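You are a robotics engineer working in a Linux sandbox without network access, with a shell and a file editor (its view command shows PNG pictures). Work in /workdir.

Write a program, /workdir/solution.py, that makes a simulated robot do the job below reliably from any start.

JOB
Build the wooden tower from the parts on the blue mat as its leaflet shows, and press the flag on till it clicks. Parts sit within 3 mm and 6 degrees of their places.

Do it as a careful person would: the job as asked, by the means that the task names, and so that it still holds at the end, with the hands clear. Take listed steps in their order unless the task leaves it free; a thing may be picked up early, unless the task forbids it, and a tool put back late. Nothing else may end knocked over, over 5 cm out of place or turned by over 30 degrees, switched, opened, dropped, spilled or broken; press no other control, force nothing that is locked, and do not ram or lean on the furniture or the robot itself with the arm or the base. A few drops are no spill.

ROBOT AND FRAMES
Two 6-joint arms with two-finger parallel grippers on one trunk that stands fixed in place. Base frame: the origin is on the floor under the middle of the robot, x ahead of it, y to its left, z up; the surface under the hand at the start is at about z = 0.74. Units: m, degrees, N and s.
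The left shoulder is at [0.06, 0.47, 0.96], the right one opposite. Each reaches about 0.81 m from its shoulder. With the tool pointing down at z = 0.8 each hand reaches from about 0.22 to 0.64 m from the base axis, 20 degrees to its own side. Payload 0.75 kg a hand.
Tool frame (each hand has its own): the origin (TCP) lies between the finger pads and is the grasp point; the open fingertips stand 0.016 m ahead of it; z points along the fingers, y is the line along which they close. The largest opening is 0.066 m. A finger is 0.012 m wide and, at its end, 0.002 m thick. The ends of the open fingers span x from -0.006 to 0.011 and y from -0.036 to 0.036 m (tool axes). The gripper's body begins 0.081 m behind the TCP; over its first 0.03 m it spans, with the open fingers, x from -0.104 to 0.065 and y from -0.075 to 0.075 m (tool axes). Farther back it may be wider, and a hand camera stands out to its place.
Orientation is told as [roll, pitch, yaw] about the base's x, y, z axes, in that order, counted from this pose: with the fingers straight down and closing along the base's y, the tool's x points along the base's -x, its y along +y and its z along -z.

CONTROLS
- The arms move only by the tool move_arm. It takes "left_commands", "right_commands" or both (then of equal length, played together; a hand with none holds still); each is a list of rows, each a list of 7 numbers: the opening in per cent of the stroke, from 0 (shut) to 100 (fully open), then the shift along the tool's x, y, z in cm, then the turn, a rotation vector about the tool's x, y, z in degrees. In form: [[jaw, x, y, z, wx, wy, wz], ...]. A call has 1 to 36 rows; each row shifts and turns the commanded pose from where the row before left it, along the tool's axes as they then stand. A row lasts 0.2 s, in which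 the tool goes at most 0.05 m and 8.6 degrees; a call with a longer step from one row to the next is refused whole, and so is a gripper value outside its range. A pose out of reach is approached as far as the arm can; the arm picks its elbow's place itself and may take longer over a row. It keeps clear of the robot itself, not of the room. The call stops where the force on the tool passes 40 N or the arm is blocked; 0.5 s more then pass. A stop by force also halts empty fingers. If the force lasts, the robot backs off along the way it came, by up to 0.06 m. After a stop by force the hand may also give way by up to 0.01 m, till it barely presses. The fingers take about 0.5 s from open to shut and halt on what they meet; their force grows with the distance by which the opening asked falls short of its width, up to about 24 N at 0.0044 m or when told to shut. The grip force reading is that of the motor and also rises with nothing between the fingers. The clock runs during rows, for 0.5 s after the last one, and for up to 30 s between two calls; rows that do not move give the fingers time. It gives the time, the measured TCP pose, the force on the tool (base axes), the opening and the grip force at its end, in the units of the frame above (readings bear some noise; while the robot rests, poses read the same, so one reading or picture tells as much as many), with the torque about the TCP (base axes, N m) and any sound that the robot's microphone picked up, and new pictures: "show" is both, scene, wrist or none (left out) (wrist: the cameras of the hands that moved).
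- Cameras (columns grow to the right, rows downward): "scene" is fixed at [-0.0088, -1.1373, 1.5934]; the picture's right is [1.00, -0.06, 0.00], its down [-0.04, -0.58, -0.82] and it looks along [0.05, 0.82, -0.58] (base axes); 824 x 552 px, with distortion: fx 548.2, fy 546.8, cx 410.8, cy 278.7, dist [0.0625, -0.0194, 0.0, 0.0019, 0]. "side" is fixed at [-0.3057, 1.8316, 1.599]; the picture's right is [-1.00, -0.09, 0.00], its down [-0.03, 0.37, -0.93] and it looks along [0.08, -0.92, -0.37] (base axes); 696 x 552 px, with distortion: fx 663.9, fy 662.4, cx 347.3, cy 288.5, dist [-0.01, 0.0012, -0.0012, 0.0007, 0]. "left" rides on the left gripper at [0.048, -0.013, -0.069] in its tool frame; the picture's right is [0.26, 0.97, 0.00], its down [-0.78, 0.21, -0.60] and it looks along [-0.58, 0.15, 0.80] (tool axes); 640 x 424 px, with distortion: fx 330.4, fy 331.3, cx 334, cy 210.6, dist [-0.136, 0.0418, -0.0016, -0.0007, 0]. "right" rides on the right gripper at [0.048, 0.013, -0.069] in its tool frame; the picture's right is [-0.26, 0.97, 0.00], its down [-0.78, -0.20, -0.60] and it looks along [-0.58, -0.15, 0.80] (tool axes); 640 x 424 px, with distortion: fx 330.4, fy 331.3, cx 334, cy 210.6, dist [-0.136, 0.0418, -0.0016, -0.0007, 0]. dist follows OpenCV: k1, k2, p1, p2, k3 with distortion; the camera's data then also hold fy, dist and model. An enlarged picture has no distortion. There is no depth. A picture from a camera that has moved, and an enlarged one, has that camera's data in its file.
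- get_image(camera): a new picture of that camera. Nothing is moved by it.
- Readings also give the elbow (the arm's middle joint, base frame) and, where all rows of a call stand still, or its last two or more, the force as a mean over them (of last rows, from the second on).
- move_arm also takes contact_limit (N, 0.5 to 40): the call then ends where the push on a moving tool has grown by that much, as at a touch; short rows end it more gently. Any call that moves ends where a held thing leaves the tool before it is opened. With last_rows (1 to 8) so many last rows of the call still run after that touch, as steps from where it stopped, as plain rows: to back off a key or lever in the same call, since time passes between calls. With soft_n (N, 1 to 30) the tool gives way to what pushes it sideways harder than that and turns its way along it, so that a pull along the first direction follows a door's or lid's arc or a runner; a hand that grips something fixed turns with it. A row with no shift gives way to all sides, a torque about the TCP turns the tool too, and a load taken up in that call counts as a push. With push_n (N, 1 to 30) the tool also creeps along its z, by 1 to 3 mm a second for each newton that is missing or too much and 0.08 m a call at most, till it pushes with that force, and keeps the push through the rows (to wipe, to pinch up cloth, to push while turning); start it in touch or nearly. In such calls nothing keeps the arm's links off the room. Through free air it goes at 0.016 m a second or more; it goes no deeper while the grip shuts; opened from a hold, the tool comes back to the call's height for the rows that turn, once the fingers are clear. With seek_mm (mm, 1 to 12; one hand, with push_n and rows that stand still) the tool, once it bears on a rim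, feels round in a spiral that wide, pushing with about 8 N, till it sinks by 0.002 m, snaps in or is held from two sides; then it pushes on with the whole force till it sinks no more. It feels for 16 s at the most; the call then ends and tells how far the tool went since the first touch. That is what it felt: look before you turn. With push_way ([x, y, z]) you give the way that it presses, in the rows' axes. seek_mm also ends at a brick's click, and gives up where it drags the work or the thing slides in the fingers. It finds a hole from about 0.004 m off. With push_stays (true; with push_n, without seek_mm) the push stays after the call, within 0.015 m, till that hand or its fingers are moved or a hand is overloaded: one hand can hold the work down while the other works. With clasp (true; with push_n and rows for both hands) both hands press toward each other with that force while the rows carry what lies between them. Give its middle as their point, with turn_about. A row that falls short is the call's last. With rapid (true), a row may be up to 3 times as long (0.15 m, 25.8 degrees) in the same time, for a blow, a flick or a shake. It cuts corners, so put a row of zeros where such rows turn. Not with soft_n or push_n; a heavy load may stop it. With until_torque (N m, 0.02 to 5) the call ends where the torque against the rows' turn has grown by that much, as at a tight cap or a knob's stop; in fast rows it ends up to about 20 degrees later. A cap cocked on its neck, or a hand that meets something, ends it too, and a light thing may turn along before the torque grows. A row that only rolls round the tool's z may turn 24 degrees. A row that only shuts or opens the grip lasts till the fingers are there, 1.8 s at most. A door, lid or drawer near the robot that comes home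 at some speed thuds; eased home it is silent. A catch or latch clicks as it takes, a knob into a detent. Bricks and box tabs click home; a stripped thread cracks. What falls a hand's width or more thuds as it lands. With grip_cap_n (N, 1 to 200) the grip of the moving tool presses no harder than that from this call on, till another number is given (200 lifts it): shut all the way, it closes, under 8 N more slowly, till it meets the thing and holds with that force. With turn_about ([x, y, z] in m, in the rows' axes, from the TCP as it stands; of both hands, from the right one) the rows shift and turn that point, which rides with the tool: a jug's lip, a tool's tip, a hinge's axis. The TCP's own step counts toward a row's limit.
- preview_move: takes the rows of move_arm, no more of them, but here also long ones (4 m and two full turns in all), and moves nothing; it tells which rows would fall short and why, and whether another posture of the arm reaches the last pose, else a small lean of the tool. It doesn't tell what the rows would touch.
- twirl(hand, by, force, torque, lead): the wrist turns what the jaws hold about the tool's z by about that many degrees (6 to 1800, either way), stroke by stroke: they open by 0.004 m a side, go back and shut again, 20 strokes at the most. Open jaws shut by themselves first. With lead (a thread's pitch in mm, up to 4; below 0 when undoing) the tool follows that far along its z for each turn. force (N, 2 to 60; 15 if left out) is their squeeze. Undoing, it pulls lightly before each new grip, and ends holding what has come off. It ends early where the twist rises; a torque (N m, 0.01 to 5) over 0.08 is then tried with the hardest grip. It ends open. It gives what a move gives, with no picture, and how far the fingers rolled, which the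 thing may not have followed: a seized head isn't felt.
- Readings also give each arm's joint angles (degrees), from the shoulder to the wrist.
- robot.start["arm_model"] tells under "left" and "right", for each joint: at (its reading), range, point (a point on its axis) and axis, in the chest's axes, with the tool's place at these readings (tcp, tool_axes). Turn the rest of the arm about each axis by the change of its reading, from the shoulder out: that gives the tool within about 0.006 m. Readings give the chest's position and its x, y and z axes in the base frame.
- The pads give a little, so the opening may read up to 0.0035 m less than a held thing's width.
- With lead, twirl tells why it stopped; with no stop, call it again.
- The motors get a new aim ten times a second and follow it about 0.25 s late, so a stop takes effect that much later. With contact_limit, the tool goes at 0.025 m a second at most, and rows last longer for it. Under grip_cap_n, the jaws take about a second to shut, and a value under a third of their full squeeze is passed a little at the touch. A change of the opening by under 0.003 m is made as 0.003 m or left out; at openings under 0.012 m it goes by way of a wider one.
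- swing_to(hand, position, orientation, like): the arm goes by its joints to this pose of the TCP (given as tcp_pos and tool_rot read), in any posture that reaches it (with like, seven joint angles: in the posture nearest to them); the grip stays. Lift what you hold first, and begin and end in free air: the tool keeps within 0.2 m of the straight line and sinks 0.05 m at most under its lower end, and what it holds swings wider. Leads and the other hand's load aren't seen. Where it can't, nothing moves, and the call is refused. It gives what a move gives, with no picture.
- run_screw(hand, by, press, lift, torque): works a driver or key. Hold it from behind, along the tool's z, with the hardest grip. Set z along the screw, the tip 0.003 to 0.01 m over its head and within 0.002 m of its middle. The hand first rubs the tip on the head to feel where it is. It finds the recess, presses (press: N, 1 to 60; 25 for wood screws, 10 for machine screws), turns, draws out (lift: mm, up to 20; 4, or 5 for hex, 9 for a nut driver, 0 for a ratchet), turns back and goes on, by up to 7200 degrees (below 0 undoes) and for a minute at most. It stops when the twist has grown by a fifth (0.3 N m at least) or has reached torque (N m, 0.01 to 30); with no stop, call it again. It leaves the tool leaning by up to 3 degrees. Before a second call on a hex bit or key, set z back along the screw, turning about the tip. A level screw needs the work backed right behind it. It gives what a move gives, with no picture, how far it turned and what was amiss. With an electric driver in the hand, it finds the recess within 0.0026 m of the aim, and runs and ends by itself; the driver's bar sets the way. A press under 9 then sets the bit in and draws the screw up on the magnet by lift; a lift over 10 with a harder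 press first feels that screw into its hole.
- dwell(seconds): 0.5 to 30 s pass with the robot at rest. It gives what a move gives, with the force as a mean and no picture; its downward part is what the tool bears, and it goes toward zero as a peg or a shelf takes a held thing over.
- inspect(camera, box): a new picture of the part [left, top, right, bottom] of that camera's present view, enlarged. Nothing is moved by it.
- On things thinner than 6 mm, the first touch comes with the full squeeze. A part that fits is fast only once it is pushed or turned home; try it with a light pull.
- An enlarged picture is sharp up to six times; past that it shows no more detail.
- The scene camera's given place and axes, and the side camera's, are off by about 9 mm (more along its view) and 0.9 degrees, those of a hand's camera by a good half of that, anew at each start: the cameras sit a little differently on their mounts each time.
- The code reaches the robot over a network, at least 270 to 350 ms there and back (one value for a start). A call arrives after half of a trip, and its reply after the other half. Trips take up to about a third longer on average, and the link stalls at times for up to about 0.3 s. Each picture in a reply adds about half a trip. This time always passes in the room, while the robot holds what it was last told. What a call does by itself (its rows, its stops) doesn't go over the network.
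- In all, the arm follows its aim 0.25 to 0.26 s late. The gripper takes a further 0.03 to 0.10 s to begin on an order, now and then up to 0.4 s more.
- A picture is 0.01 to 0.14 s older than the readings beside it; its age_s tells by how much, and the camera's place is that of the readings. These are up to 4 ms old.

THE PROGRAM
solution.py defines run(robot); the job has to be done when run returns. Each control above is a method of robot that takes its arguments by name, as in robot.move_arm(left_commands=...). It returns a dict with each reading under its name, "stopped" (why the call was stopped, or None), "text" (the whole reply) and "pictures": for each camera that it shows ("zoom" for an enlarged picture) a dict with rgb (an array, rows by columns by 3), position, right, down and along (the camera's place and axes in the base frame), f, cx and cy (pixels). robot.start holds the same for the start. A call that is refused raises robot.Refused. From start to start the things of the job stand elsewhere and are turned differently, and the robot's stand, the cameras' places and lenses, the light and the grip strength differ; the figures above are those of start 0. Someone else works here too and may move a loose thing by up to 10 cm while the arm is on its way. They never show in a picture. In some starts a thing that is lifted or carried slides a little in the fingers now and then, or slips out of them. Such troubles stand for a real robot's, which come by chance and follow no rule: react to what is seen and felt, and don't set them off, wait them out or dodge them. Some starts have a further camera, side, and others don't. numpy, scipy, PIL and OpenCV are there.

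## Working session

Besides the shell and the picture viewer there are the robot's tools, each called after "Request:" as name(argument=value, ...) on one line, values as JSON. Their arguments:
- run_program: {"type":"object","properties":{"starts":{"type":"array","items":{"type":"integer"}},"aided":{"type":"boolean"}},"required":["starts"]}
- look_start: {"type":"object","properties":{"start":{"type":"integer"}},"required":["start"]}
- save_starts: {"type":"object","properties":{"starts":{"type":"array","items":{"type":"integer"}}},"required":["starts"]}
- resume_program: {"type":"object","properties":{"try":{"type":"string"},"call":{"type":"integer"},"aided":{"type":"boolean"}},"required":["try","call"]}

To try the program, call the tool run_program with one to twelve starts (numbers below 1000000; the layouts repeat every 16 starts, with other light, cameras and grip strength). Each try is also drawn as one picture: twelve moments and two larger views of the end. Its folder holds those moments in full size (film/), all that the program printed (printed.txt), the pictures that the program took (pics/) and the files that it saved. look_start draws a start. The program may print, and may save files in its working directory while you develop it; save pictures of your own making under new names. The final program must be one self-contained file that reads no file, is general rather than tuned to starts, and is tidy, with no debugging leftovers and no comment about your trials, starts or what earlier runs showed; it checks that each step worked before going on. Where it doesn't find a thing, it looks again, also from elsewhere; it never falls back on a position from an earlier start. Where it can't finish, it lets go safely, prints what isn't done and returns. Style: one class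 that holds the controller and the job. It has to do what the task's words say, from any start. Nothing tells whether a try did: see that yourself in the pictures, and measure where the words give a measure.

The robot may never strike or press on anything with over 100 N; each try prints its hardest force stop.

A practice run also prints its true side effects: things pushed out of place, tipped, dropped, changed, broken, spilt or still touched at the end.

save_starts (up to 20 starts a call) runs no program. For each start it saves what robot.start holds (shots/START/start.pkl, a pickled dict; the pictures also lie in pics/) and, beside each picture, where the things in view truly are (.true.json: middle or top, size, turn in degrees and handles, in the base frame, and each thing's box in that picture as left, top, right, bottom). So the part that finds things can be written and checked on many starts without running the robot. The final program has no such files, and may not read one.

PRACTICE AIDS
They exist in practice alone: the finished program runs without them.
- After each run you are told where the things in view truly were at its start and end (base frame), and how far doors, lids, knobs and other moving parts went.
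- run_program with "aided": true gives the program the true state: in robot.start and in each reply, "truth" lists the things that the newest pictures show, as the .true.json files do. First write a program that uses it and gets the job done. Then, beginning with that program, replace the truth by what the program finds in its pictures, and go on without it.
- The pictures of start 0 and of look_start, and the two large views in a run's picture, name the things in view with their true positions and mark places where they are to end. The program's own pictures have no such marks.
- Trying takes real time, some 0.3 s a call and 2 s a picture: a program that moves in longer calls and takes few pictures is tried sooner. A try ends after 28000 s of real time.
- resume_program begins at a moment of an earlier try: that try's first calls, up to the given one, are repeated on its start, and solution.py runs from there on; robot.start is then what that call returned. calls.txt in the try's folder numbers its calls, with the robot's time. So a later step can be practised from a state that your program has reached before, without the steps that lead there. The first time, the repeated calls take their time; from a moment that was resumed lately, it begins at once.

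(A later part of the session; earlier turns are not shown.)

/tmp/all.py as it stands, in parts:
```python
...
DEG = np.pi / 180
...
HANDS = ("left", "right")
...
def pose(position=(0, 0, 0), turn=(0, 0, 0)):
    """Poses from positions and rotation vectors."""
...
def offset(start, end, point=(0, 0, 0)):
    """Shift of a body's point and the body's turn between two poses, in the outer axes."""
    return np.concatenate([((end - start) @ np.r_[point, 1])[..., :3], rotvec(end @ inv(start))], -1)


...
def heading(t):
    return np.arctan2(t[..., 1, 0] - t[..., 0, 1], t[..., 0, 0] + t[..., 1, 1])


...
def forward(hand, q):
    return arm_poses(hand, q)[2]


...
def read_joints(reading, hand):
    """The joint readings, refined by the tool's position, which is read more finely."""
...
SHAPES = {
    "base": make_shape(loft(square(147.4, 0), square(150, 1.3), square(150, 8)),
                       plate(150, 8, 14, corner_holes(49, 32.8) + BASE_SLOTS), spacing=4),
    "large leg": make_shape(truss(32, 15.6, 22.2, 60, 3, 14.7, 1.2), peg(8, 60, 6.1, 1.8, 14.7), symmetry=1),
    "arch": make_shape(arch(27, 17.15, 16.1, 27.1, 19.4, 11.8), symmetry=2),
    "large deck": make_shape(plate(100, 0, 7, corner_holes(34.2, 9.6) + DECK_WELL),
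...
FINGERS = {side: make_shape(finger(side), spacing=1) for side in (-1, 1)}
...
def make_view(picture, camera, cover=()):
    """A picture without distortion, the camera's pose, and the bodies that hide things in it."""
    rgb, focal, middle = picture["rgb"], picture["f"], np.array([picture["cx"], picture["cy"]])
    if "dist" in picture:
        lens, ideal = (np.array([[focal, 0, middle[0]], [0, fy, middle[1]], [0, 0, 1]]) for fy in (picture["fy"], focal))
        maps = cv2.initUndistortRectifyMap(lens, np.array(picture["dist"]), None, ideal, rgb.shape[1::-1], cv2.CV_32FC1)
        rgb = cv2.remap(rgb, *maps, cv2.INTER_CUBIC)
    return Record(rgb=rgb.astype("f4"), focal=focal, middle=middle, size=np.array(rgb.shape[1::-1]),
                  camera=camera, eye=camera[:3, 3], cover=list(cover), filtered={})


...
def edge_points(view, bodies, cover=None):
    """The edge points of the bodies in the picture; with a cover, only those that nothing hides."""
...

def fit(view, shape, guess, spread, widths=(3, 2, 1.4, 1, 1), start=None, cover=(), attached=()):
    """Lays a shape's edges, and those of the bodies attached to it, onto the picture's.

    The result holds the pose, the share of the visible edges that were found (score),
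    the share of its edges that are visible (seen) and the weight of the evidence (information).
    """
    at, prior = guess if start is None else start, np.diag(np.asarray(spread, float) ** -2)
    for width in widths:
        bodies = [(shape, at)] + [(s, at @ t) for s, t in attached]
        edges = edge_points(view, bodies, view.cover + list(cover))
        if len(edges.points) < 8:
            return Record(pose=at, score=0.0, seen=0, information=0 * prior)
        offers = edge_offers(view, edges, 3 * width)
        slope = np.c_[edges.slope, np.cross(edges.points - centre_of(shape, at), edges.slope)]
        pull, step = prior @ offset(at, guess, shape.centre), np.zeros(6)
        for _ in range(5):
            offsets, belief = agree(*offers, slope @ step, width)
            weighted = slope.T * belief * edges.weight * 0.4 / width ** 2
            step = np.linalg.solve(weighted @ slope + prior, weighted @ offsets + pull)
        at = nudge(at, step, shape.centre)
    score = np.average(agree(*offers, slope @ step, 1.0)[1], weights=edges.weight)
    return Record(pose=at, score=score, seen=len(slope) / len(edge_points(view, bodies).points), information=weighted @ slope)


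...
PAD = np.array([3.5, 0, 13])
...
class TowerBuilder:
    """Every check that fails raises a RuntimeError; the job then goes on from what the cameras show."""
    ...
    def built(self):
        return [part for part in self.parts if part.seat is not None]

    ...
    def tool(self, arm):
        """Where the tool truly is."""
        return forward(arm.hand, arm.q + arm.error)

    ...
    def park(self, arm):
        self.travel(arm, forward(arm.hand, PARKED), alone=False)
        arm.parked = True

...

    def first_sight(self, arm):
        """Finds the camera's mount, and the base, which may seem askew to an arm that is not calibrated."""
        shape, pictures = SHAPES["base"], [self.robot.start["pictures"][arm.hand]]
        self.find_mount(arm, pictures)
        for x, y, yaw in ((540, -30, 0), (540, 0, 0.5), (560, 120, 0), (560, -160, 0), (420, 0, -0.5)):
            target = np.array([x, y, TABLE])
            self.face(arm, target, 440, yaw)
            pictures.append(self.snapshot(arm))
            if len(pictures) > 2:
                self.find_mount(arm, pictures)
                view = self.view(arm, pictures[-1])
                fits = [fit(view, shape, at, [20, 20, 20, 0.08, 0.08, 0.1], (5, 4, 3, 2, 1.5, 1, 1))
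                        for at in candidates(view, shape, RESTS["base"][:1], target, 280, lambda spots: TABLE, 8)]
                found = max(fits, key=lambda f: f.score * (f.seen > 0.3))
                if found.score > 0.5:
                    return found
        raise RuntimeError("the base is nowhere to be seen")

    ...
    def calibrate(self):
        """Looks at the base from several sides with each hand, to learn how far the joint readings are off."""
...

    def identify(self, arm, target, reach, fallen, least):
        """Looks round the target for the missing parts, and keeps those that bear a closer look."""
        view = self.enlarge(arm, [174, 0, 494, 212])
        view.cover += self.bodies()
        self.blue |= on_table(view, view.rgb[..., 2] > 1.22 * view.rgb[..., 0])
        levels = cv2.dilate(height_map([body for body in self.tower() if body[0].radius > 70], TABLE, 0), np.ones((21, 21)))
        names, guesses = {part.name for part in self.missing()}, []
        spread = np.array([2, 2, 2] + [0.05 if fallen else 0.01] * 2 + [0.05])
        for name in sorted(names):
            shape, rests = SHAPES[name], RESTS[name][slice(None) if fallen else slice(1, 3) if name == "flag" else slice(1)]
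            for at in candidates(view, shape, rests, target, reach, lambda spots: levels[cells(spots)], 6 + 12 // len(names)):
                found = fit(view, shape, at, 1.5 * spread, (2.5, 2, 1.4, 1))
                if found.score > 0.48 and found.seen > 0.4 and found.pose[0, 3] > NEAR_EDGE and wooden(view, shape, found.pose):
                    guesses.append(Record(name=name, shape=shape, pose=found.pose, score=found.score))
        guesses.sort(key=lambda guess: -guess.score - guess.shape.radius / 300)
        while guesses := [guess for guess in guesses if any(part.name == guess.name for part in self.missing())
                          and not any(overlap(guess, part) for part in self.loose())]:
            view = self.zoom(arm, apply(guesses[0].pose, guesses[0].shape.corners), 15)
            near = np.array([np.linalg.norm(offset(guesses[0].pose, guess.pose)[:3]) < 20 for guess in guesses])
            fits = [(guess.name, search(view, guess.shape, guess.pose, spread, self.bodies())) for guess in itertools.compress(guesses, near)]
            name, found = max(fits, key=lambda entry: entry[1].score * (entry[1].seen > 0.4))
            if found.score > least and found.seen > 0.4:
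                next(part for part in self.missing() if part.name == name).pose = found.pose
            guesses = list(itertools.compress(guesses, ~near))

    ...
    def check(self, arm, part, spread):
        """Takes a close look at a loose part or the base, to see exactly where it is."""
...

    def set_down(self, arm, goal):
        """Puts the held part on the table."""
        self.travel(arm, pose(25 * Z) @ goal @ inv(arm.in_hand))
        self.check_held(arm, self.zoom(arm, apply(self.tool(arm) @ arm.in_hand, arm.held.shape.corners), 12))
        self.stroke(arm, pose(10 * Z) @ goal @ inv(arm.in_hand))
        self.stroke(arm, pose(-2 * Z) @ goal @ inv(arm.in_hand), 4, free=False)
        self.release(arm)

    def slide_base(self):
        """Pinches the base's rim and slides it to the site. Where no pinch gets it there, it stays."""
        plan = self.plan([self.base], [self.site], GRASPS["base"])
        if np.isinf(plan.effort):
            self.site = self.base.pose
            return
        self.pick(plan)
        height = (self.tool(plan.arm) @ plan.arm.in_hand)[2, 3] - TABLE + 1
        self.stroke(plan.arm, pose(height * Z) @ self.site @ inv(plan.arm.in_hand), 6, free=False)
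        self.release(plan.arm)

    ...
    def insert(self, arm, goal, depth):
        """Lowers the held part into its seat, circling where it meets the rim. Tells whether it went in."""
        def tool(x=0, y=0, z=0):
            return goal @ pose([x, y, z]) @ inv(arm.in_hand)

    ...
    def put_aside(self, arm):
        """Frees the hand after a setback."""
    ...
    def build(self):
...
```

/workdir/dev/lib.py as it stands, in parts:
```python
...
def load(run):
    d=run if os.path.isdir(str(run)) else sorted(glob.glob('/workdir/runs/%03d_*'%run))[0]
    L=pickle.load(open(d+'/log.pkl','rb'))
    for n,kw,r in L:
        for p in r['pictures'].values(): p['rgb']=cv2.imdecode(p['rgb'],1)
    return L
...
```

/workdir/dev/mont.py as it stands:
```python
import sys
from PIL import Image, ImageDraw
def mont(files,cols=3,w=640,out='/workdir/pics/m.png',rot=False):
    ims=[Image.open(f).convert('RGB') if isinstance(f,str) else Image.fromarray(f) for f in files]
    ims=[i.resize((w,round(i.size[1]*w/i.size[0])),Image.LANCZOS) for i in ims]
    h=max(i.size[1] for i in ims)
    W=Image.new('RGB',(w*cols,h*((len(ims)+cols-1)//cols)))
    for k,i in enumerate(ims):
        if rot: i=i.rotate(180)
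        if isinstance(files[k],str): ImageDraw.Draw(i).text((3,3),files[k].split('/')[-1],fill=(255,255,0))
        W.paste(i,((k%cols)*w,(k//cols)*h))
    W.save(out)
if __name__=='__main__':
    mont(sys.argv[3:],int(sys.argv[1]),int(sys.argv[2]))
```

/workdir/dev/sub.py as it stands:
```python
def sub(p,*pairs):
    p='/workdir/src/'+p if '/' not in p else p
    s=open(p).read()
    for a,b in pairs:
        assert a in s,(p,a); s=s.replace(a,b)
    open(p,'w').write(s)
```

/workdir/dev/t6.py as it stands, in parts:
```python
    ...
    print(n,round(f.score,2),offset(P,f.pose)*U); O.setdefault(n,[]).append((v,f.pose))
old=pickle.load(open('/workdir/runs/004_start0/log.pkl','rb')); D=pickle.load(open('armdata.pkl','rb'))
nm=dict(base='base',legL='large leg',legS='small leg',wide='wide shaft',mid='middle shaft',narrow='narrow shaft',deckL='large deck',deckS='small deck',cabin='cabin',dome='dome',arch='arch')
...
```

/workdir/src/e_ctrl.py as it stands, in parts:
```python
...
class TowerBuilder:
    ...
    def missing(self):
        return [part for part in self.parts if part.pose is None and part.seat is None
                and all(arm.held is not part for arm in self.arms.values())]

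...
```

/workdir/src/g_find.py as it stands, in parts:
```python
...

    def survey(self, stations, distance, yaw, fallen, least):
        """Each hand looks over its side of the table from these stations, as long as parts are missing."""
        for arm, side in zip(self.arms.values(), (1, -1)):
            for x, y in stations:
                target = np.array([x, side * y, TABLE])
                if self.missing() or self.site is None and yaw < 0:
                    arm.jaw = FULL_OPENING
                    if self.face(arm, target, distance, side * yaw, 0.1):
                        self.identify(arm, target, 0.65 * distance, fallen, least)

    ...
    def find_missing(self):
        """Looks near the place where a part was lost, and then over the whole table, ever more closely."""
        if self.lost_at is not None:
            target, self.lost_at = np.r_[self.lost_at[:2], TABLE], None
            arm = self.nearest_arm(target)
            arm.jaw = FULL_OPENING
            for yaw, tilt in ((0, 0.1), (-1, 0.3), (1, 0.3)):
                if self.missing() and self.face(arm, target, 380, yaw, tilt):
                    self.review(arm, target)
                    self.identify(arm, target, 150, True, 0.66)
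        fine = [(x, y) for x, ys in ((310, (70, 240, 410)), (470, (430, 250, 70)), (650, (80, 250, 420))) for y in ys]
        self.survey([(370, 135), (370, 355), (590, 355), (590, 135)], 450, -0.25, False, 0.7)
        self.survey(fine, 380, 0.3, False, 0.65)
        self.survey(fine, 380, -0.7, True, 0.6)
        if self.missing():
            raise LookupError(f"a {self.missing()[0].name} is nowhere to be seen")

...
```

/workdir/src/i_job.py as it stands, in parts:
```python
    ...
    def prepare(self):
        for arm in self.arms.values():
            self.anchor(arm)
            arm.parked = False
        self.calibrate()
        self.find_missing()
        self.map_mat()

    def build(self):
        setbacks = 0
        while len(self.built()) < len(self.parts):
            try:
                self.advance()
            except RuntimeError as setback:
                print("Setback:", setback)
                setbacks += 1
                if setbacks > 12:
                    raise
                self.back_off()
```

View /workdir/pics/m.png

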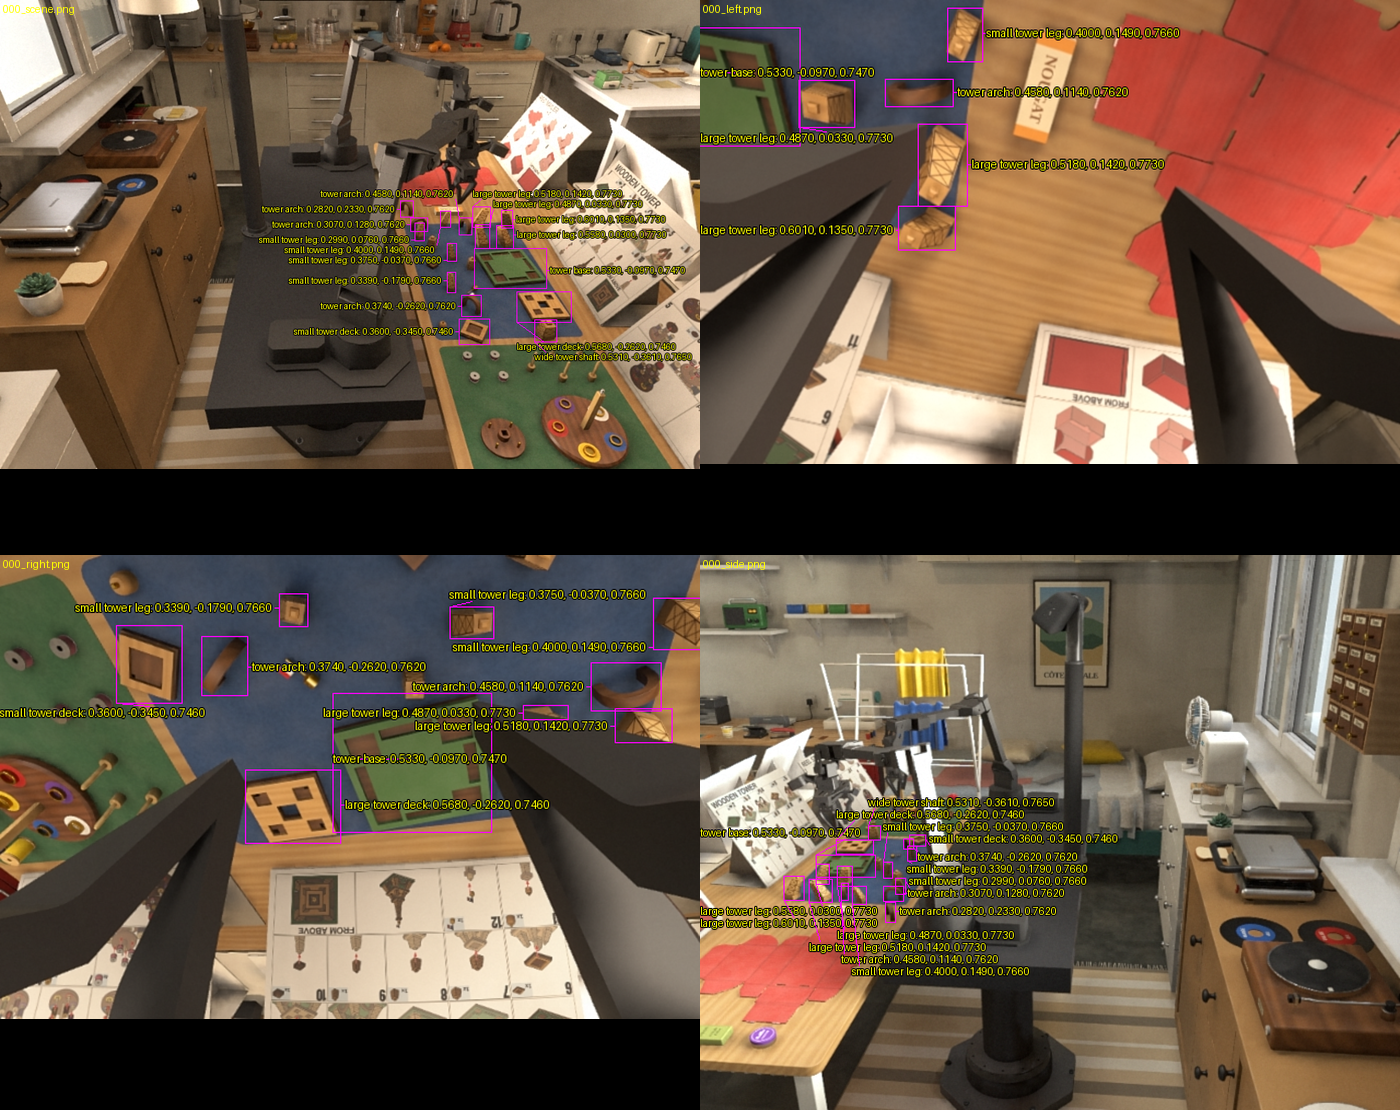

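```bash
cd /workdir && df -h . | tail -1; du -sh runs; ls runs/019_start4/pics | head -8; ls runs/019_start4/pics | wc -l; head -c 900 runs/019_start4/calls.txt; tail -n 2 runs/019_start4/calls.txt | cut -c1-200; python3 - <<'E'
exec(open('/workdir/dev/lib.py').read())
L=load('/workdir/runs/019_start4'); print(len(L)); print([(i,n) for i,(n,k,r) in enumerate(L[:12])])
for i,(n,k,r) in enumerate(L):
    if n=='inspect': print(i,r.keys(), r['text'][:600], r['pictures']['zoom'].keys()); break
for i,(n,k,r) in enumerate(L):
    if n=='move_arm': print(i,r.keys(), r['text'][:1500]); break
E
```

```text
/dev/vda        252G  2.7G   79G   4% /
1.2G	runs
000_left.json
000_left.png
000_right.json
000_right.png
000_scene.json
000_scene.png
000_side.json
000_side.png
180
1 0.9 s swing_to
2 2.0 s swing_to
3 6.6 s move_arm
4 10.9 s move_arm
5 11.2 s get_image
6 13.3 s move_arm
7 13.7 s get_image
8 18.7 s move_arm
9 19.0 s inspect
10 22.6 s move_arm
11 22.9 s inspect
12 28.1 s move_arm
13 28.4 s inspect
14 32.0 s move_arm
15 32.3 s inspect
16 37.5 s move_arm
17 37.8 s inspect
18 43.6 s move_arm
19 48.5 s move_arm
20 48.8 s get_image
21 51.4 s move_arm
22 51.7 s get_image
23 56.1 s move_arm
24 56.4 s inspect
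25 60.5 s move_arm
26 60.8 s inspect
27 66.5 s move_arm
28 66.8 s inspect
29 70.1 s move_arm
30 70.4 s inspect
31 75.5 s move_arm
32 75.8 s inspect
33 82.3 s move_arm
34 86.4 s move_arm
35 86.7 s inspect
36 96.7 s inspect
37 97.2 s inspect
38 97.8 s inspect
39 98.3 s inspect
40 98.9 s inspect
41 99.7 s inspect
42 100.3 s inspect
43 100.9 s inspect
44 101.5 s inspect
45 104.5 s move_arm
46 104.8 s inspect
47 114.7 s inspect
48 115.2 s inspect
49 115.9 s i114 227.5 s inspect
115 231.7 s move_arm
116
[(0, 'start'), (1, 'swing_to'), (2, 'swing_to'), (3, 'move_arm'), (4, 'move_arm'), (5, 'get_image'), (6, 'move_arm'), (7, 'get_image'), (8, 'move_arm'), (9, 'inspect'), (10, 'move_arm'), (11, 'inspect')]
9 dict_keys(['stopped', 'text', '1.87 times; it has an f, cx and cy of its own', 'truth', 'pictures']) 1.87 times; it has an f, cx and cy of its own dict_keys(['position', 'right', 'down', 'along', 'f', 'cx', 'cy', 'age_s', 'rgb'])
3 dict_keys(['stopped', 'text', 'time', 'left_tcp_pos', 'left_tool_rot', 'left_wrist_force', 'left_ft_torque', 'left_width', 'left_grip_force', 'left_joint angles', 'left_elbow', 'right_tcp_pos', 'right_tool_rot', 'right_wrist_force', 'right_ft_torque', 'right_width', 'right_grip_force', 'right_joint angles', 'right_elbow', "right joints allow a turn about the tool's z of", 'chest position', 'chest axes', 'truth', 'pictures']) time: 6.6
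left_tcp_pos: [0.4453, 0.3756, 0.996]
left_tool_rot: [0.4, 1.3, -0.1]
left_wrist_force: [-0.6, -0.2, 0.1]
left_ft_torque: [-0.02, -0.04, 0.03]
left_width: 0.066
left_grip_force: 0.1
left_joint angles: [13.8, 9.0, 0.0, 90.8, 0.0, 81.6, 13.6]
left_elbow: [0.1632, 0.4449, 1.247]
right_tcp_pos: [0.3556, -0.4699, 1.0767]
right_tool_rot: [-0.1, 0.3, 0.0]
right_wrist_force: [7.6, 1.4, 4.6]
right_ft_torque: [0.01, 0.12, -0.17]
right_width: 0.066
right_grip_force: 0.2
right_joint angles: [0.0, -11.8, 0.0, 99.8, -0.1, 92.4, 0.0]
right_elbow: [0.0569, -0.4701, 1.266]
right joints allow a turn about the tool's z of: [170.0, -170.0]
chest position: [-0.0001, -0.0001, 0.9601]
chest axes: [[1.0, 0.0, 0.0], [0.0, 1.0, 0.0], [0.0, 0.0, 1.0]]
```

```bash
cd /workdir && cat > src/z_run.py <<'E'

    def work(self):
        """Does the job. Where it cannot be finished, lets go safely and tells what is left."""
        try:
            self.prepare()
            self.build()
        except (RuntimeError, LookupError, self.robot.Refused) as trouble:
            print("Stopped:", trouble)
        for arm in self.arms.values():
            try:
                if arm.held:
                    self.put_aside(arm)
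                self.park(arm)
            except (RuntimeError, LookupError, self.robot.Refused) as trouble:
                print(f"The {arm.hand} hand is not clear:", trouble)
        left = [part.name for part in self.parts if part.seat is None]
        print("Not in the tower: " + ", ".join(left) if left else "The tower is built and the flag has clicked home.")


def run(robot):
    TowerBuilder(robot).work()
E
cat > dev/hook.py <<'E'

import pickle, time, io, zlib, base64, traceback
np.set_printoptions(precision=2,suppress=True,linewidth=200)
U=np.array([1,1,1,1/DEG,1/DEG,1/DEG])
ALLSH={**SHAPES,'f-1':FINGERS[-1],'f1':FINGERS[1]}; SHID={id(v):k for k,v in ALLSH.items()}
class Pk(pickle.Pickler):
    def persistent_id(s,o): return SHID.get(id(o))
class Upk(pickle.Unpickler):
    def persistent_load(s,k): return ALLSH[k]
def dumps(o): f=io.BytesIO(); Pk(f).dump(o); return f.getvalue()
def loads(b): return Upk(io.BytesIO(b)).load()
class Recorder:
    def __init__(s,robot,first=0): s.r=robot; s.start=robot.start; s.Refused=robot.Refused; s.log=[('start',{},s.slim(robot.start))]; s.t0=time.time(); s.first=first; s.time=0
    def slim(s,r):
        r=dict(r); r['pictures']={k:{**p,'rgb':cv2.imencode('.png',np.ascontiguousarray(p['rgb']))[1]} for k,p in (r.get('pictures') or {}).items()}; return r
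    def __getattr__(s,name):
        def call(**kw):
            r=getattr(s.r,name)(**kw); s.log.append((name,kw,s.slim(r))); s.time=r.get('time',s.time)
            snd=[l for l in r['text'].split('\n') if any(w in l for w in('click','sound','thud','crack','heard'))]
            if snd or r['stopped']: ev('!!',snd,r['stopped'])
            return r
        return call
    def n(s): return len(s.log)-1+s.first
MOVES=[]; FITS=[]; CHECK=[]; EV=[]; CTX=[]; REC=[None]
def ev(*a): EV.append('%d %.0fs %s%s'%(REC[0].n(),REC[0].time,' '*len(CTX),' '.join(map(str,a))))
def brief(a):
    if isinstance(a,Record):
        if hasattr(a,'grasp'): t=a.part.pose@a.grasp if a.part.pose is not None else a.grasp; return '%s %s at %s tilt %.0f effort %.1f%s'%(a.arm.hand,a.part.name,t[:2,3].round(),np.degrees(np.arccos(-t[2,2].clip(-1,1))),a.effort,'' if a.last else ' ->stop')
        return getattr(a,'name',None) or getattr(a,'hand','')
    if isinstance(a,np.ndarray) and a.shape==(4,4): return '%s y%.1f'%(a[:3,3].round(1),heading(a)/DEG)
    return a if isinstance(a,(bool,np.bool_,int,float,str)) else ''
def wrap(name,loud=True):
    f=getattr(TowerBuilder,name)
    def g(s,*a,**k):
        if loud: ev(name,*[brief(x) for x in a])
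        CTX.append(name)
        try: r=f(s,*a,**k)
        except Exception as e:
            if not hasattr(e,'told'): ev('RAISE',repr(e)); e.told=1
            raise
        finally: CTX.pop()
        if loud and r is not None and name not in QUIET_RESULT: ev(' ->',brief(r))
        return r
    setattr(TowerBuilder,name,g)
QUIET_RESULT=('first_sight',)
for _n in 'calibrate find_missing find_base pick release set_down slide_base find_hole sight press insert seat put_aside back_off review audit'.split():
    if hasattr(TowerBuilder,_n): wrap(_n)
for _n in 'identify check check_held'.split(): wrap(_n,False)
DEPTH=[0]
def wrapfit(f):
    def g(view,shape,guess,spread,*a,**k):
        DEPTH[0]+=1
        try: r=f(view,shape,guess,spread,*a,**k)
        finally: DEPTH[0]-=1
        if not DEPTH[0] and CTX and not (CTX[-1]=='identify' and f.__name__=='fit') and CTX[-1]!='calibrate':
            FITS.append(Record(i=REC[0].n(),ctx=CTX[-1],kind=f.__name__,shape=shape,guess=guess,spread=spread,a=a,k=k,r=r,view=Record(**{**vars(view),'rgb':None,'filtered':{}})))
            if CTX[-1]!='identify': ev('#%d'%(len(FITS)-1),CTX[-1],f.__name__,SHID[id(shape)],'sc %.2f seen %.2f'%(r.score,r.seen),(offset(guess,r.pose,shape.centre)*U).round(1))
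        return r
    return g
search,fit=wrapfit(search),wrapfit(fit)
_follow=TowerBuilder.follow
def follow_(s,arm,path,*a,**k):
    q0=arm.q; ok=_follow(s,arm,path,*a,**k); MOVES.append((arm.hand,q0,np.array(path),arm.aim.copy(),arm.q.copy(),REC[0].n()))
    if CTX and CTX[-1] in('insert','pick','set_down','release','slide_base'):
        ev('  mv miss',(offset(forward(arm.hand,path[-1]+arm.error),s.tool(arm),PAD)*U).round(1),'F',s.reading[arm.hand+'_wrist_force'],'w %.1f'%arm.opening)
    return ok
TowerBuilder.follow=follow_
_advance=TowerBuilder.advance
def state(s):
    d={k:v for k,v in vars(s).items() if k not in('robot','reading')}; return zlib.compress(dumps(d),1)
def advance_(s):
    for a in s.arms.values(): a.lens.rgb=None
    CHECK.append((REC[0].n(),state(s))); ev('CHECKPOINT %d built %d'%(len(CHECK)-1,len(s.built()))); return _advance(s)
TowerBuilder.advance=advance_
RESUME=None
def main(robot): TowerBuilder(robot).work()
def run(robot):
    rec=REC[0]=Recorder(robot)
    if RESUME:
        rec.first,st,pics=pickle.loads(base64.b64decode(RESUME)); rec.start={**robot.start,'pictures':pics}
        def prepare(s): vars(s).update(loads(zlib.decompress(st)))
        TowerBuilder.prepare=prepare
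        _note=TowerBuilder.note
        TowerBuilder.note=lambda s,r: _note(s,r) if 'left_tcp_pos' in r else None
    try: main(rec)
    except Exception: ev(traceback.format_exc()); print(traceback.format_exc()[-600:])
    finally:
        pickle.dump(rec.log,open('log.pkl','wb')); open('dbg.pkl','wb').write(dumps(dict(moves=MOVES,fits=FITS,check=CHECK,first=rec.first))); open('ev.txt','w').write('\n'.join(EV)+'\n')
        print('real %.0f s, %d calls'%(time.time()-rec.t0,len(rec.log)))
E
cat > dev/mk.sh <<'E'
#!/bin/bash
# usage: mk.sh (final) | mk.sh dbg | mk.sh dbg extra.py... 
cd /workdir
if [ -z "$1" ]; then cat src/[a-z]_*.py > solution.py; else shift; cat src/[a-z]_*.py dev/hook.py "$@" > solution.py; fi
python3 -c "import ast;ast.parse(open('solution.py').read())" && wc -l solution.py
E
cat > dev/lib.py <<'E'
import sys,glob,pickle,json,time,os,io,zlib,base64
sys.path.insert(0,'/workdir/dev')
_all='/tmp/all%d.py'%os.getpid() if os.environ.get('PAR') else '/tmp/all.py'
open(_all,'w').write(''.join(open(_f).read() for _f in sorted(glob.glob('/workdir/src/[a-z]_*.py')))); exec(compile(open(_all).read(),_all,'exec'))
from mont import mont
np.set_printoptions(precision=2,suppress=True,linewidth=200)
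U=np.array([1,1,1,1/DEG,1/DEG,1/DEG])
ALLSH={**SHAPES,'f-1':FINGERS[-1],'f1':FINGERS[1]}; SHID={id(v):k for k,v in ALLSH.items()}
class Upk(pickle.Unpickler):
    def persistent_load(s,k): return ALLSH[k]
def loads(b): return Upk(io.BytesIO(b)).load()
def draw(v,bodies,img=None,k=1,cover=(),col=None):
    img=cv2.resize(v.rgb,None,fx=k,fy=k,interpolation=cv2.INTER_CUBIC).clip(0,255).astype('u1') if img is None else img
    e=edge_points(v,list(bodies),list(cover))
    for p,a,K in zip((e.pixels+.5)*k-.5,e.normal,e.printed):
        t=np.array([a[1],-a[0]])*1.5
        cv2.line(img,tuple(((p-t)*16).astype(int)),tuple(((p+t)*16).astype(int)),col or [(0,255,255),(255,0,0)][int(K)],1,cv2.LINE_AA,4)
    return img
def campose(p):
    T=np.eye(4); T[:3,:3]=Rotation.from_matrix(np.c_[p['right'],p['down'],p['along']]).as_matrix(); T[:3,3]=np.array(p['position'])*1000; return T
def rdir(run):
    run=str(run)
    if os.path.isdir(run): return run
    n,_,s=run.partition('.'); return sorted(glob.glob('/workdir/runs/%03d_*%s'%(int(n),'start'+s if s else '')))[0]
def load(run,decode=True):
    L=pickle.load(open(rdir(run)+'/log.pkl','rb'))
    for n,kw,r in L:
        for p in r['pictures'].values():
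            if decode: p['rgb']=cv2.imdecode(p['rgb'],1)
    return L
class Dummy:
    class Refused(Exception): pass
    def __init__(s,L): s.start=L[0][2]
class Run:
    def __init__(s,run):
        s.dir=rdir(run); s.L=load(run,False); vars(s).update(loads(open(s.dir+'/dbg.pkl','rb').read()))
    def call(s,i): return s.L[i-s.first]
    def pic(s,i):
        p=dict(list(s.call(i)[2]['pictures'].values())[0]); p['rgb']=cv2.imdecode(p['rgb'],1); return p
    def view(s,k):
        f=s.fits[k]; v=Record(**vars(f.view)); v.filtered={}; v.rgb=make_view(s.pic(f.i),np.eye(4)).rgb; return v
    def parts(s,k):
        f=s.fits[k]; names=['cover','attached','tries'] if f.kind=='search' else ['widths','start','cover','attached']
        kw={**dict(zip(names,f.a)),**f.k}; return f,kw
    def show(s,k,z=1,at=None):
        f,kw=s.parts(k); v=s.view(k); at=f.r.pose if at is None else at
        im=draw(v,[(f.shape,at)]+[(sh,at@t) for sh,t in kw.get('attached',())],k=z,cover=v.cover+list(kw.get('cover',())))
        cv2.putText(im,'#%d c%d %s %.2f'%(k,f.i,f.ctx,f.r.score),(5,20),0,.6,(255,255,0),2); return im
    def builder(s,k):
        b=TowerBuilder.__new__(TowerBuilder); vars(b).update(loads(zlib.decompress(s.check[k][1]))); b.robot=Dummy(s.L); return b
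def shots(L):
    out=[]; last=None
    for i,(n,kw,r) in enumerate(L):
        if 'left_tcp_pos' in r: last=r
        if n in('get_image','inspect') and kw['camera'] in HANDS:
            h=kw['camera']; out.append(Record(i=i,hand=h,q=read_joints(last,h),opening=last[h+'_width']*1000,pic=list(r['pictures'].values())[0],r=last))
    return out
E
cat > dev/show.py <<'E'
# show.py RUN COLS W ids...   (N = fit overlay, rN = raw picture of fit N, cN = picture of call N)
exec(open('/workdir/dev/lib.py').read())
R=Run(sys.argv[1])
mont([R.pic(int(a[1:]))['rgb'] if a[0]=='c' else R.view(int(a[1:])).rgb.clip(0,255).astype('u1') if a[0]=='r' else R.show(int(a)) for a in sys.argv[4:]],int(sys.argv[2]),int(sys.argv[3]))
E
cat > dev/resume.py <<'E'
# resume.py RUN CHECKPOINT [extra.py] : builds solution.py for resume_program
exec(open('/workdir/dev/lib.py').read())
R=Run(sys.argv[1]); n,st=R.check[int(sys.argv[2])]
src=R
if R.first: pics=pickle.loads(base64.b64decode([l for l in open(R.dir+'/solution.py') if l.startswith("RESUME='")][0].split("'")[1]))[2]
else: pics={h:{**p,'rgb':np.zeros((424,640,0),'u1')} for h,p in R.L[0][2]['pictures'].items() if h in HANDS}
open('/tmp/resume.py','w').write("\nRESUME='%s'\n"%base64.b64encode(pickle.dumps((n,st,pics))).decode())
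os.system('/workdir/dev/mk.sh dbg /tmp/resume.py '+' '.join(sys.argv[3:])); print('try',os.path.basename(R.dir),'call',n)
E
python3 - <<'E'
import sys; sys.path.insert(0,'/workdir/dev')
from sub import sub
sub('g_find.py',("6 + 12 // len(names)","6 + 12 // len(names)"))
E
dev/mk.sh dbg
```

```text
1558 solution.py
```

```bash
cd /workdir && python3 - <<'E'
import sys; sys.path.insert(0,'/workdir/dev')
from sub import sub
sub('g_find.py',("def survey(self, stations, distance, yaw, fallen, least):","def survey(self, stations, distance, yaw, fallen, least, whole=False):"),
("if self.missing() or self.site is None and yaw < 0:","if whole or self.missing():"),
("        self.survey([(370, 135), (370, 355), (590, 355), (590, 135)], 450, -0.25, False, 0.7)\n",""))
sub('i_job.py',("        self.calibrate()\n","        self.calibrate()\n        self.survey([(370, 135), (370, 355), (590, 355), (590, 135)], 450, -0.25, False, 0.7, whole=True)\n"),("setbacks > 12","setbacks > 6"))
E
dev/mk.sh dbg
```

```text
1558 solution.py
```

Request:
run_program(starts=[0,2], aided=true)

```text
start 0: the program ran to its end; ended at 1877 s after 782 calls; force stops 4, the hardest at 40 N; side effects: tw dome is still touched; tw flag is still touched; tw strut2 is still touched; picture: runs/020_start0/film.png
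truly, at the start (base frame, m): tower base middle [0.533, -0.097, 0.747], turned -84.0 degrees; large tower leg middle [0.558, 0.03, 0.773], turned -66.0 degrees; large tower leg middle [0.601, 0.135, 0.773], turned -17.0 degrees; large tower leg middle [0.487, 0.033, 0.773], turned -90.0 degrees; large tower leg middle [0.518, 0.142, 0.773], turned 158.0 degrees; tower arch middle [0.374, -0.262, 0.762], turned 128.0 degrees; tower arch middle [0.307, 0.128, 0.762], turned -170.0 degrees; tower arch middle [0.458, 0.114, 0.762], turned -74.0 degrees; tower arch middle [0.282, 0.233, 0.762], turned 124.0 degrees; large tower deck middle [0.568, -0.262, 0.746], turned -88.0 degrees; small tower leg middle [0.299, 0.076, 0.766], turned -161.0 degrees; small tower leg middle [0.339, -0.179, 0.766], turned -114.0 degrees; small tower leg middle [0.4, 0.149, 0.766], turned 164.0 degrees; small tower leg middle [0.375, -0.037, 0.766], turned -93.0 degrees; small tower deck middle [0.36, -0.345, 0.746], turned 147.0 degrees; wide tower shaft middle [0.531, -0.361, 0.765], turned 96.0 degrees
truly, at the end (base frame, m): tower base middle [0.379, -0.005, 0.747], turned -92.0 degrees; large tower leg middle [0.426, 0.038, 0.781], turned -2.0 degrees; large tower leg middle [0.338, 0.041, 0.781], turned 88.0 degrees; large tower leg middle [0.423, -0.05, 0.781], turned -92.0 degrees; large tower leg middle [0.335, -0.046, 0.781], turned 178.0 degrees; tower arch middle [0.377, -0.065, 0.769], turned 177.0 degrees; tower arch middle [0.382, 0.055, 0.769], turned 178.0 degrees; tower arch middle [0.439, -0.007, 0.769], turned -92.0 degrees; tower arch middle [0.32, -0.003, 0.769], turned -92.0 degrees; large tower deck middle [0.382, -0.003, 0.815], turned -2.0 degrees; small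 tower leg middle [0.407, 0.019, 0.842], turned -3.0 degrees; small tower leg middle [0.359, 0.025, 0.843], turned 88.0 degrees; small tower leg middle [0.358, -0.01, 0.836], turned 177.0 degrees; small tower leg middle [0.404, -0.027, 0.842], turned -93.0 degrees; small tower deck middle [0.383, 0.005, 0.875], turned 84.0 degrees; wide tower shaft middle [0.412, 0.108, 0.755], turned -107.0 degrees
Setback: the arch does not go in
Setback: the arch has not stayed in its seat
Setback: the wide shaft has not stayed in its seat
Setback: the tower is not where it was
Setback: stopped in row 6 (right hand): the force on the tool passed its limit at 40 N (the readings are from after the stop); the commanded pose is now the measured one
Setback: stopped in row 12 (right hand): the force on the tool passed its limit at 40 N (the readings are from after the stop); the commanded pose is now the measured one
Setback: stopped in row 25 (right hand): the force on the tool passed its limit at 40 N (the readings are from after the stop); the commanded pose is now the measured one
Stopped: stopped in row 25 (right hand): the force on the tool passed its limit at 40 N (the readings are from after the stop); the commanded pose is now the measured one
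The right hand is not clear: stopped in row 12 (right hand): the force on the tool passed its limit at 40 N (the readings are from after the stop); the commanded pose is now the measured one
Not in the tower: flag
real 2119 s, 783 calls

start 2: the program ran to its end; ended at 1750 s after 775 calls; force stops 0; side effects: none; picture: runs/020_start2/film.png
truly, at the start (base frame, m): tower base middle [0.501, 0.012, 0.747], turned -92.0 degrees; large tower leg middle [0.578, 0.145, 0.773], turned -104.0 degrees; large tower leg middle [0.59, 0.217, 0.773], turned -1.0 degrees; large tower leg middle [0.477, 0.151, 0.773], turned -84.0 degrees; large tower leg middle [0.389, 0.186, 0.773], turned -145.0 degrees; tower arch middle [0.383, -0.045, 0.762], turned -95.0 degrees; tower arch middle [0.39, 0.034, 0.762], turned -99.0 degrees; tower arch middle [0.305, 0.018, 0.762], turned -97.0 degrees; tower arch middle [0.323, 0.35, 0.762], turned 156.0 degrees; large tower deck middle [0.563, -0.212, 0.746], turned 101.0 degrees; small tower leg middle [0.303, 0.26, 0.766], turned 61.0 degrees; small tower leg middle [0.282, 0.088, 0.766], turned -16.0 degrees; small tower leg middle [0.36, 0.128, 0.766], turned 176.0 degrees; small tower leg middle [0.269, -0.055, 0.766], turned 59.0 degrees; small tower deck middle [0.441, -0.202, 0.746], turned -68.0 degrees; wide tower shaft middle [0.315, -0.12, 0.765], turned -29.0 degrees
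truly, at the end (base frame, m): tower base middle [0.409, 0.023, 0.747], turned -89.0 degrees; large tower leg middle [0.454, -0.02, 0.781], turned -89.0 degrees; large tower leg middle [0.364, 0.067, 0.781], turned 91.0 degrees; large tower leg middle [0.366, -0.022, 0.781], turned -179.0 degrees; large tower leg middle [0.452, 0.068, 0.781], turned 1.0 degrees; tower arch middle [0.41, -0.037, 0.769], turned -178.0 degrees; tower arch middle [0.407, 0.083, 0.769], turned -179.0 degrees; tower arch middle [0.348, 0.022, 0.769], turned -88.0 degrees; tower arch middle [0.469, 0.025, 0.769], turned -89.0 degrees; large tower deck middle [0.409, 0.023, 0.814], turned -179.0 degrees; small tower leg middle [0.386, -0.001, 0.841], turned -179.0 degrees; small tower leg middle [0.434, -0.001, 0.841], turned -89.0 degrees; small tower leg middle [0.433, 0.048, 0.841], turned 1.0 degrees; small tower leg middle [0.385, 0.047, 0.841], turned 91.0 degrees; small tower deck middle [0.41, 0.023, 0.867], turned -89.0 degrees; wide tower shaft middle [0.41, 0.023, 0.893], turned 91.0 degrees
Setback: the arch does not go in
Setback: the cabin does not go in
Setback: the cabin has not stayed in its seat
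Setback: the cabin does not go in
Setback: the cabin has not stayed in its seat
Setback: the cabin has not stayed in its seat
Setback: the cabin has not stayed in its seat
Stopped: the cabin has not stayed in its seat
Not in the tower: cabin, dome, flag
real 1955 s, 776 calls
```

```bash
cd /workdir; grep -v "mv miss\|#[0-9]" runs/020_start2/ev.txt | grep -v "CHECKPOINT\| -> \[" | cut -c1-110 | awk 'NR<135' | grep -v "release\|sight"
```

```text
2 2s calibrate
73 184s find_missing
77 196s pick left arch at [387.  41.] tilt 0 effort 0.6
84 212s set_down left [440. 240. 740.] y100.0
91 226s pick right arch at [380. -45.] tilt 0 effort 0.7
99 248s set_down right [ 370. -230.  740.] y-140.0
107 265s slide_base
107 265s  pick left base at [447.  84.] tilt 0 effort 0.8
119 296s pick left large leg at [465. 155.] tilt 18 effort 1.3
126 319s seat left large leg 
128 326s  insert left [356.  -26.1 747.9] y1.2 6
137 343s   -> True
141 348s pick left large leg at [390. 196.] tilt 18 effort 1.4
148 365s seat left large leg 
151 375s  insert left [451.9  73.3 748.1] y-178.8 6
160 390s   -> True
164 395s pick left large leg at [576. 216.] tilt 18 effort 1.6
169 407s seat left large leg 
172 423s  insert left [354.5  71.1 748.8] y-88.6 6
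177 431s   -> True
181 436s pick left large leg at [568. 157.] tilt 21 effort 1.8
187 458s seat left large leg 
189 462s  insert left [453.7 -24.7 748.2] y91.3 6
199 481s   -> True
203 486s pick left arch at [438. 243.] tilt 0 effort 1.3
208 498s seat left arch 
210 505s  insert left [403.   83.6 748.6] y1.4 6
218 524s   -> False
221 529s  insert left [403.1  83.4 748.1] y1.3 6
230 546s   -> True
234 553s  insert left [403.5  83.2 748.4] y1.3 6
240 568s   -> False
243 574s  insert left [403.4  83.1 748.4] y1.3 6
249 584s   -> True
251 587s  RAISE RuntimeError('the arch does not go in')
251 587s back_off
252 588s put_aside left
252 588s  set_down left [420. 240. 740.] y-160.0
260 609s pick left arch at [423. 242.] tilt 1 effort 1.4
267 627s seat left arch 
270 640s  insert left [402.9  83.5 748.4] y1.5 6
277 652s   -> True
281 657s pick left arch at [302.  25.] tilt 0 effort 1.5
289 681s seat left arch 
291 685s  insert left [344.3  22.3 748.2] y91.5 6
297 696s   -> True
301 702s  insert left [344.3  22.6 748.5] y91.4 6
310 720s   -> True
314 725s pick right arch at [ 372. -228.] tilt 1 effort 1.6
320 743s seat right arch 
323 753s  insert right [405.8 -35.9 748.5] y1.4 6
328 763s   -> True
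332 767s pick left arch at [327. 347.] tilt 10 effort 2.6
339 787s seat left arch 
341 794s  insert left [464.2  24.6 748.5] y-88.9 6
346 804s   -> True
350 809s pick right large deck at [ 525. -215.] tilt 0 effort 1.0
356 828s seat right large deck 
358 835s  insert right [405.2  23.7 808.4] y91.4 6.1
363 844s   -> True
367 849s pick left small leg at [303. 264.] tilt 16 effort 1.0
375 873s seat left small leg 
378 888s  insert left [378.2  -4.1 815.1] y1.5 4.9
386 904s   -> True
390 908s pick left small leg at [363. 138.] tilt 16 effort 1.1
398 934s seat left small leg 
401 945s  insert left [430.6  51.  815.4] y-178.8 4.9
408 960s   -> True
412 965s pick left small leg at [268.  85.] tilt 16 effort 2.6
418 978s seat left small leg 
420 985s  insert left [431.7  -3.3 815.2] y91.2 4.9
425 995s   -> True
429 1000s pick right small leg at [259. -59.] tilt 16 effort 2.9
436 1024s seat right small leg 
438 1029s  insert right [378.   49.7 815.8] y-88.9 4.9
443 1039s   -> True
447 1044s pick right small deck at [ 439. -207.] tilt 10 effort 1.3
453 1065s seat right small deck 
455 1070s  insert right [405.1  23.7 860.5] y1.4 6.1
461 1081s   -> True
465 1086s pick right wide shaft at [ 303. -116.] tilt 20 effort 1.5
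472 1108s seat right wide shaft 
475 1123s  insert right [406.5  23.5 869.5] y-178.7 4.9
485 1146s   -> False
488 1150s  insert right [406.4  24.4 868.9] y-178.8 4.9
496 1164s   -> True
500 1168s pick right middle shaft at [ 403. -129.] tilt 20 effort 1.8
506 1191s seat right middle shaft 
509 1205s  insert right [406.2  23.8 910.4] y91.2 8
518 1222s   -> True
522 1227s pick right narrow shaft at [ 347. -195.] tilt 30 effort 2.5
527 1240s seat right narrow shaft 
```

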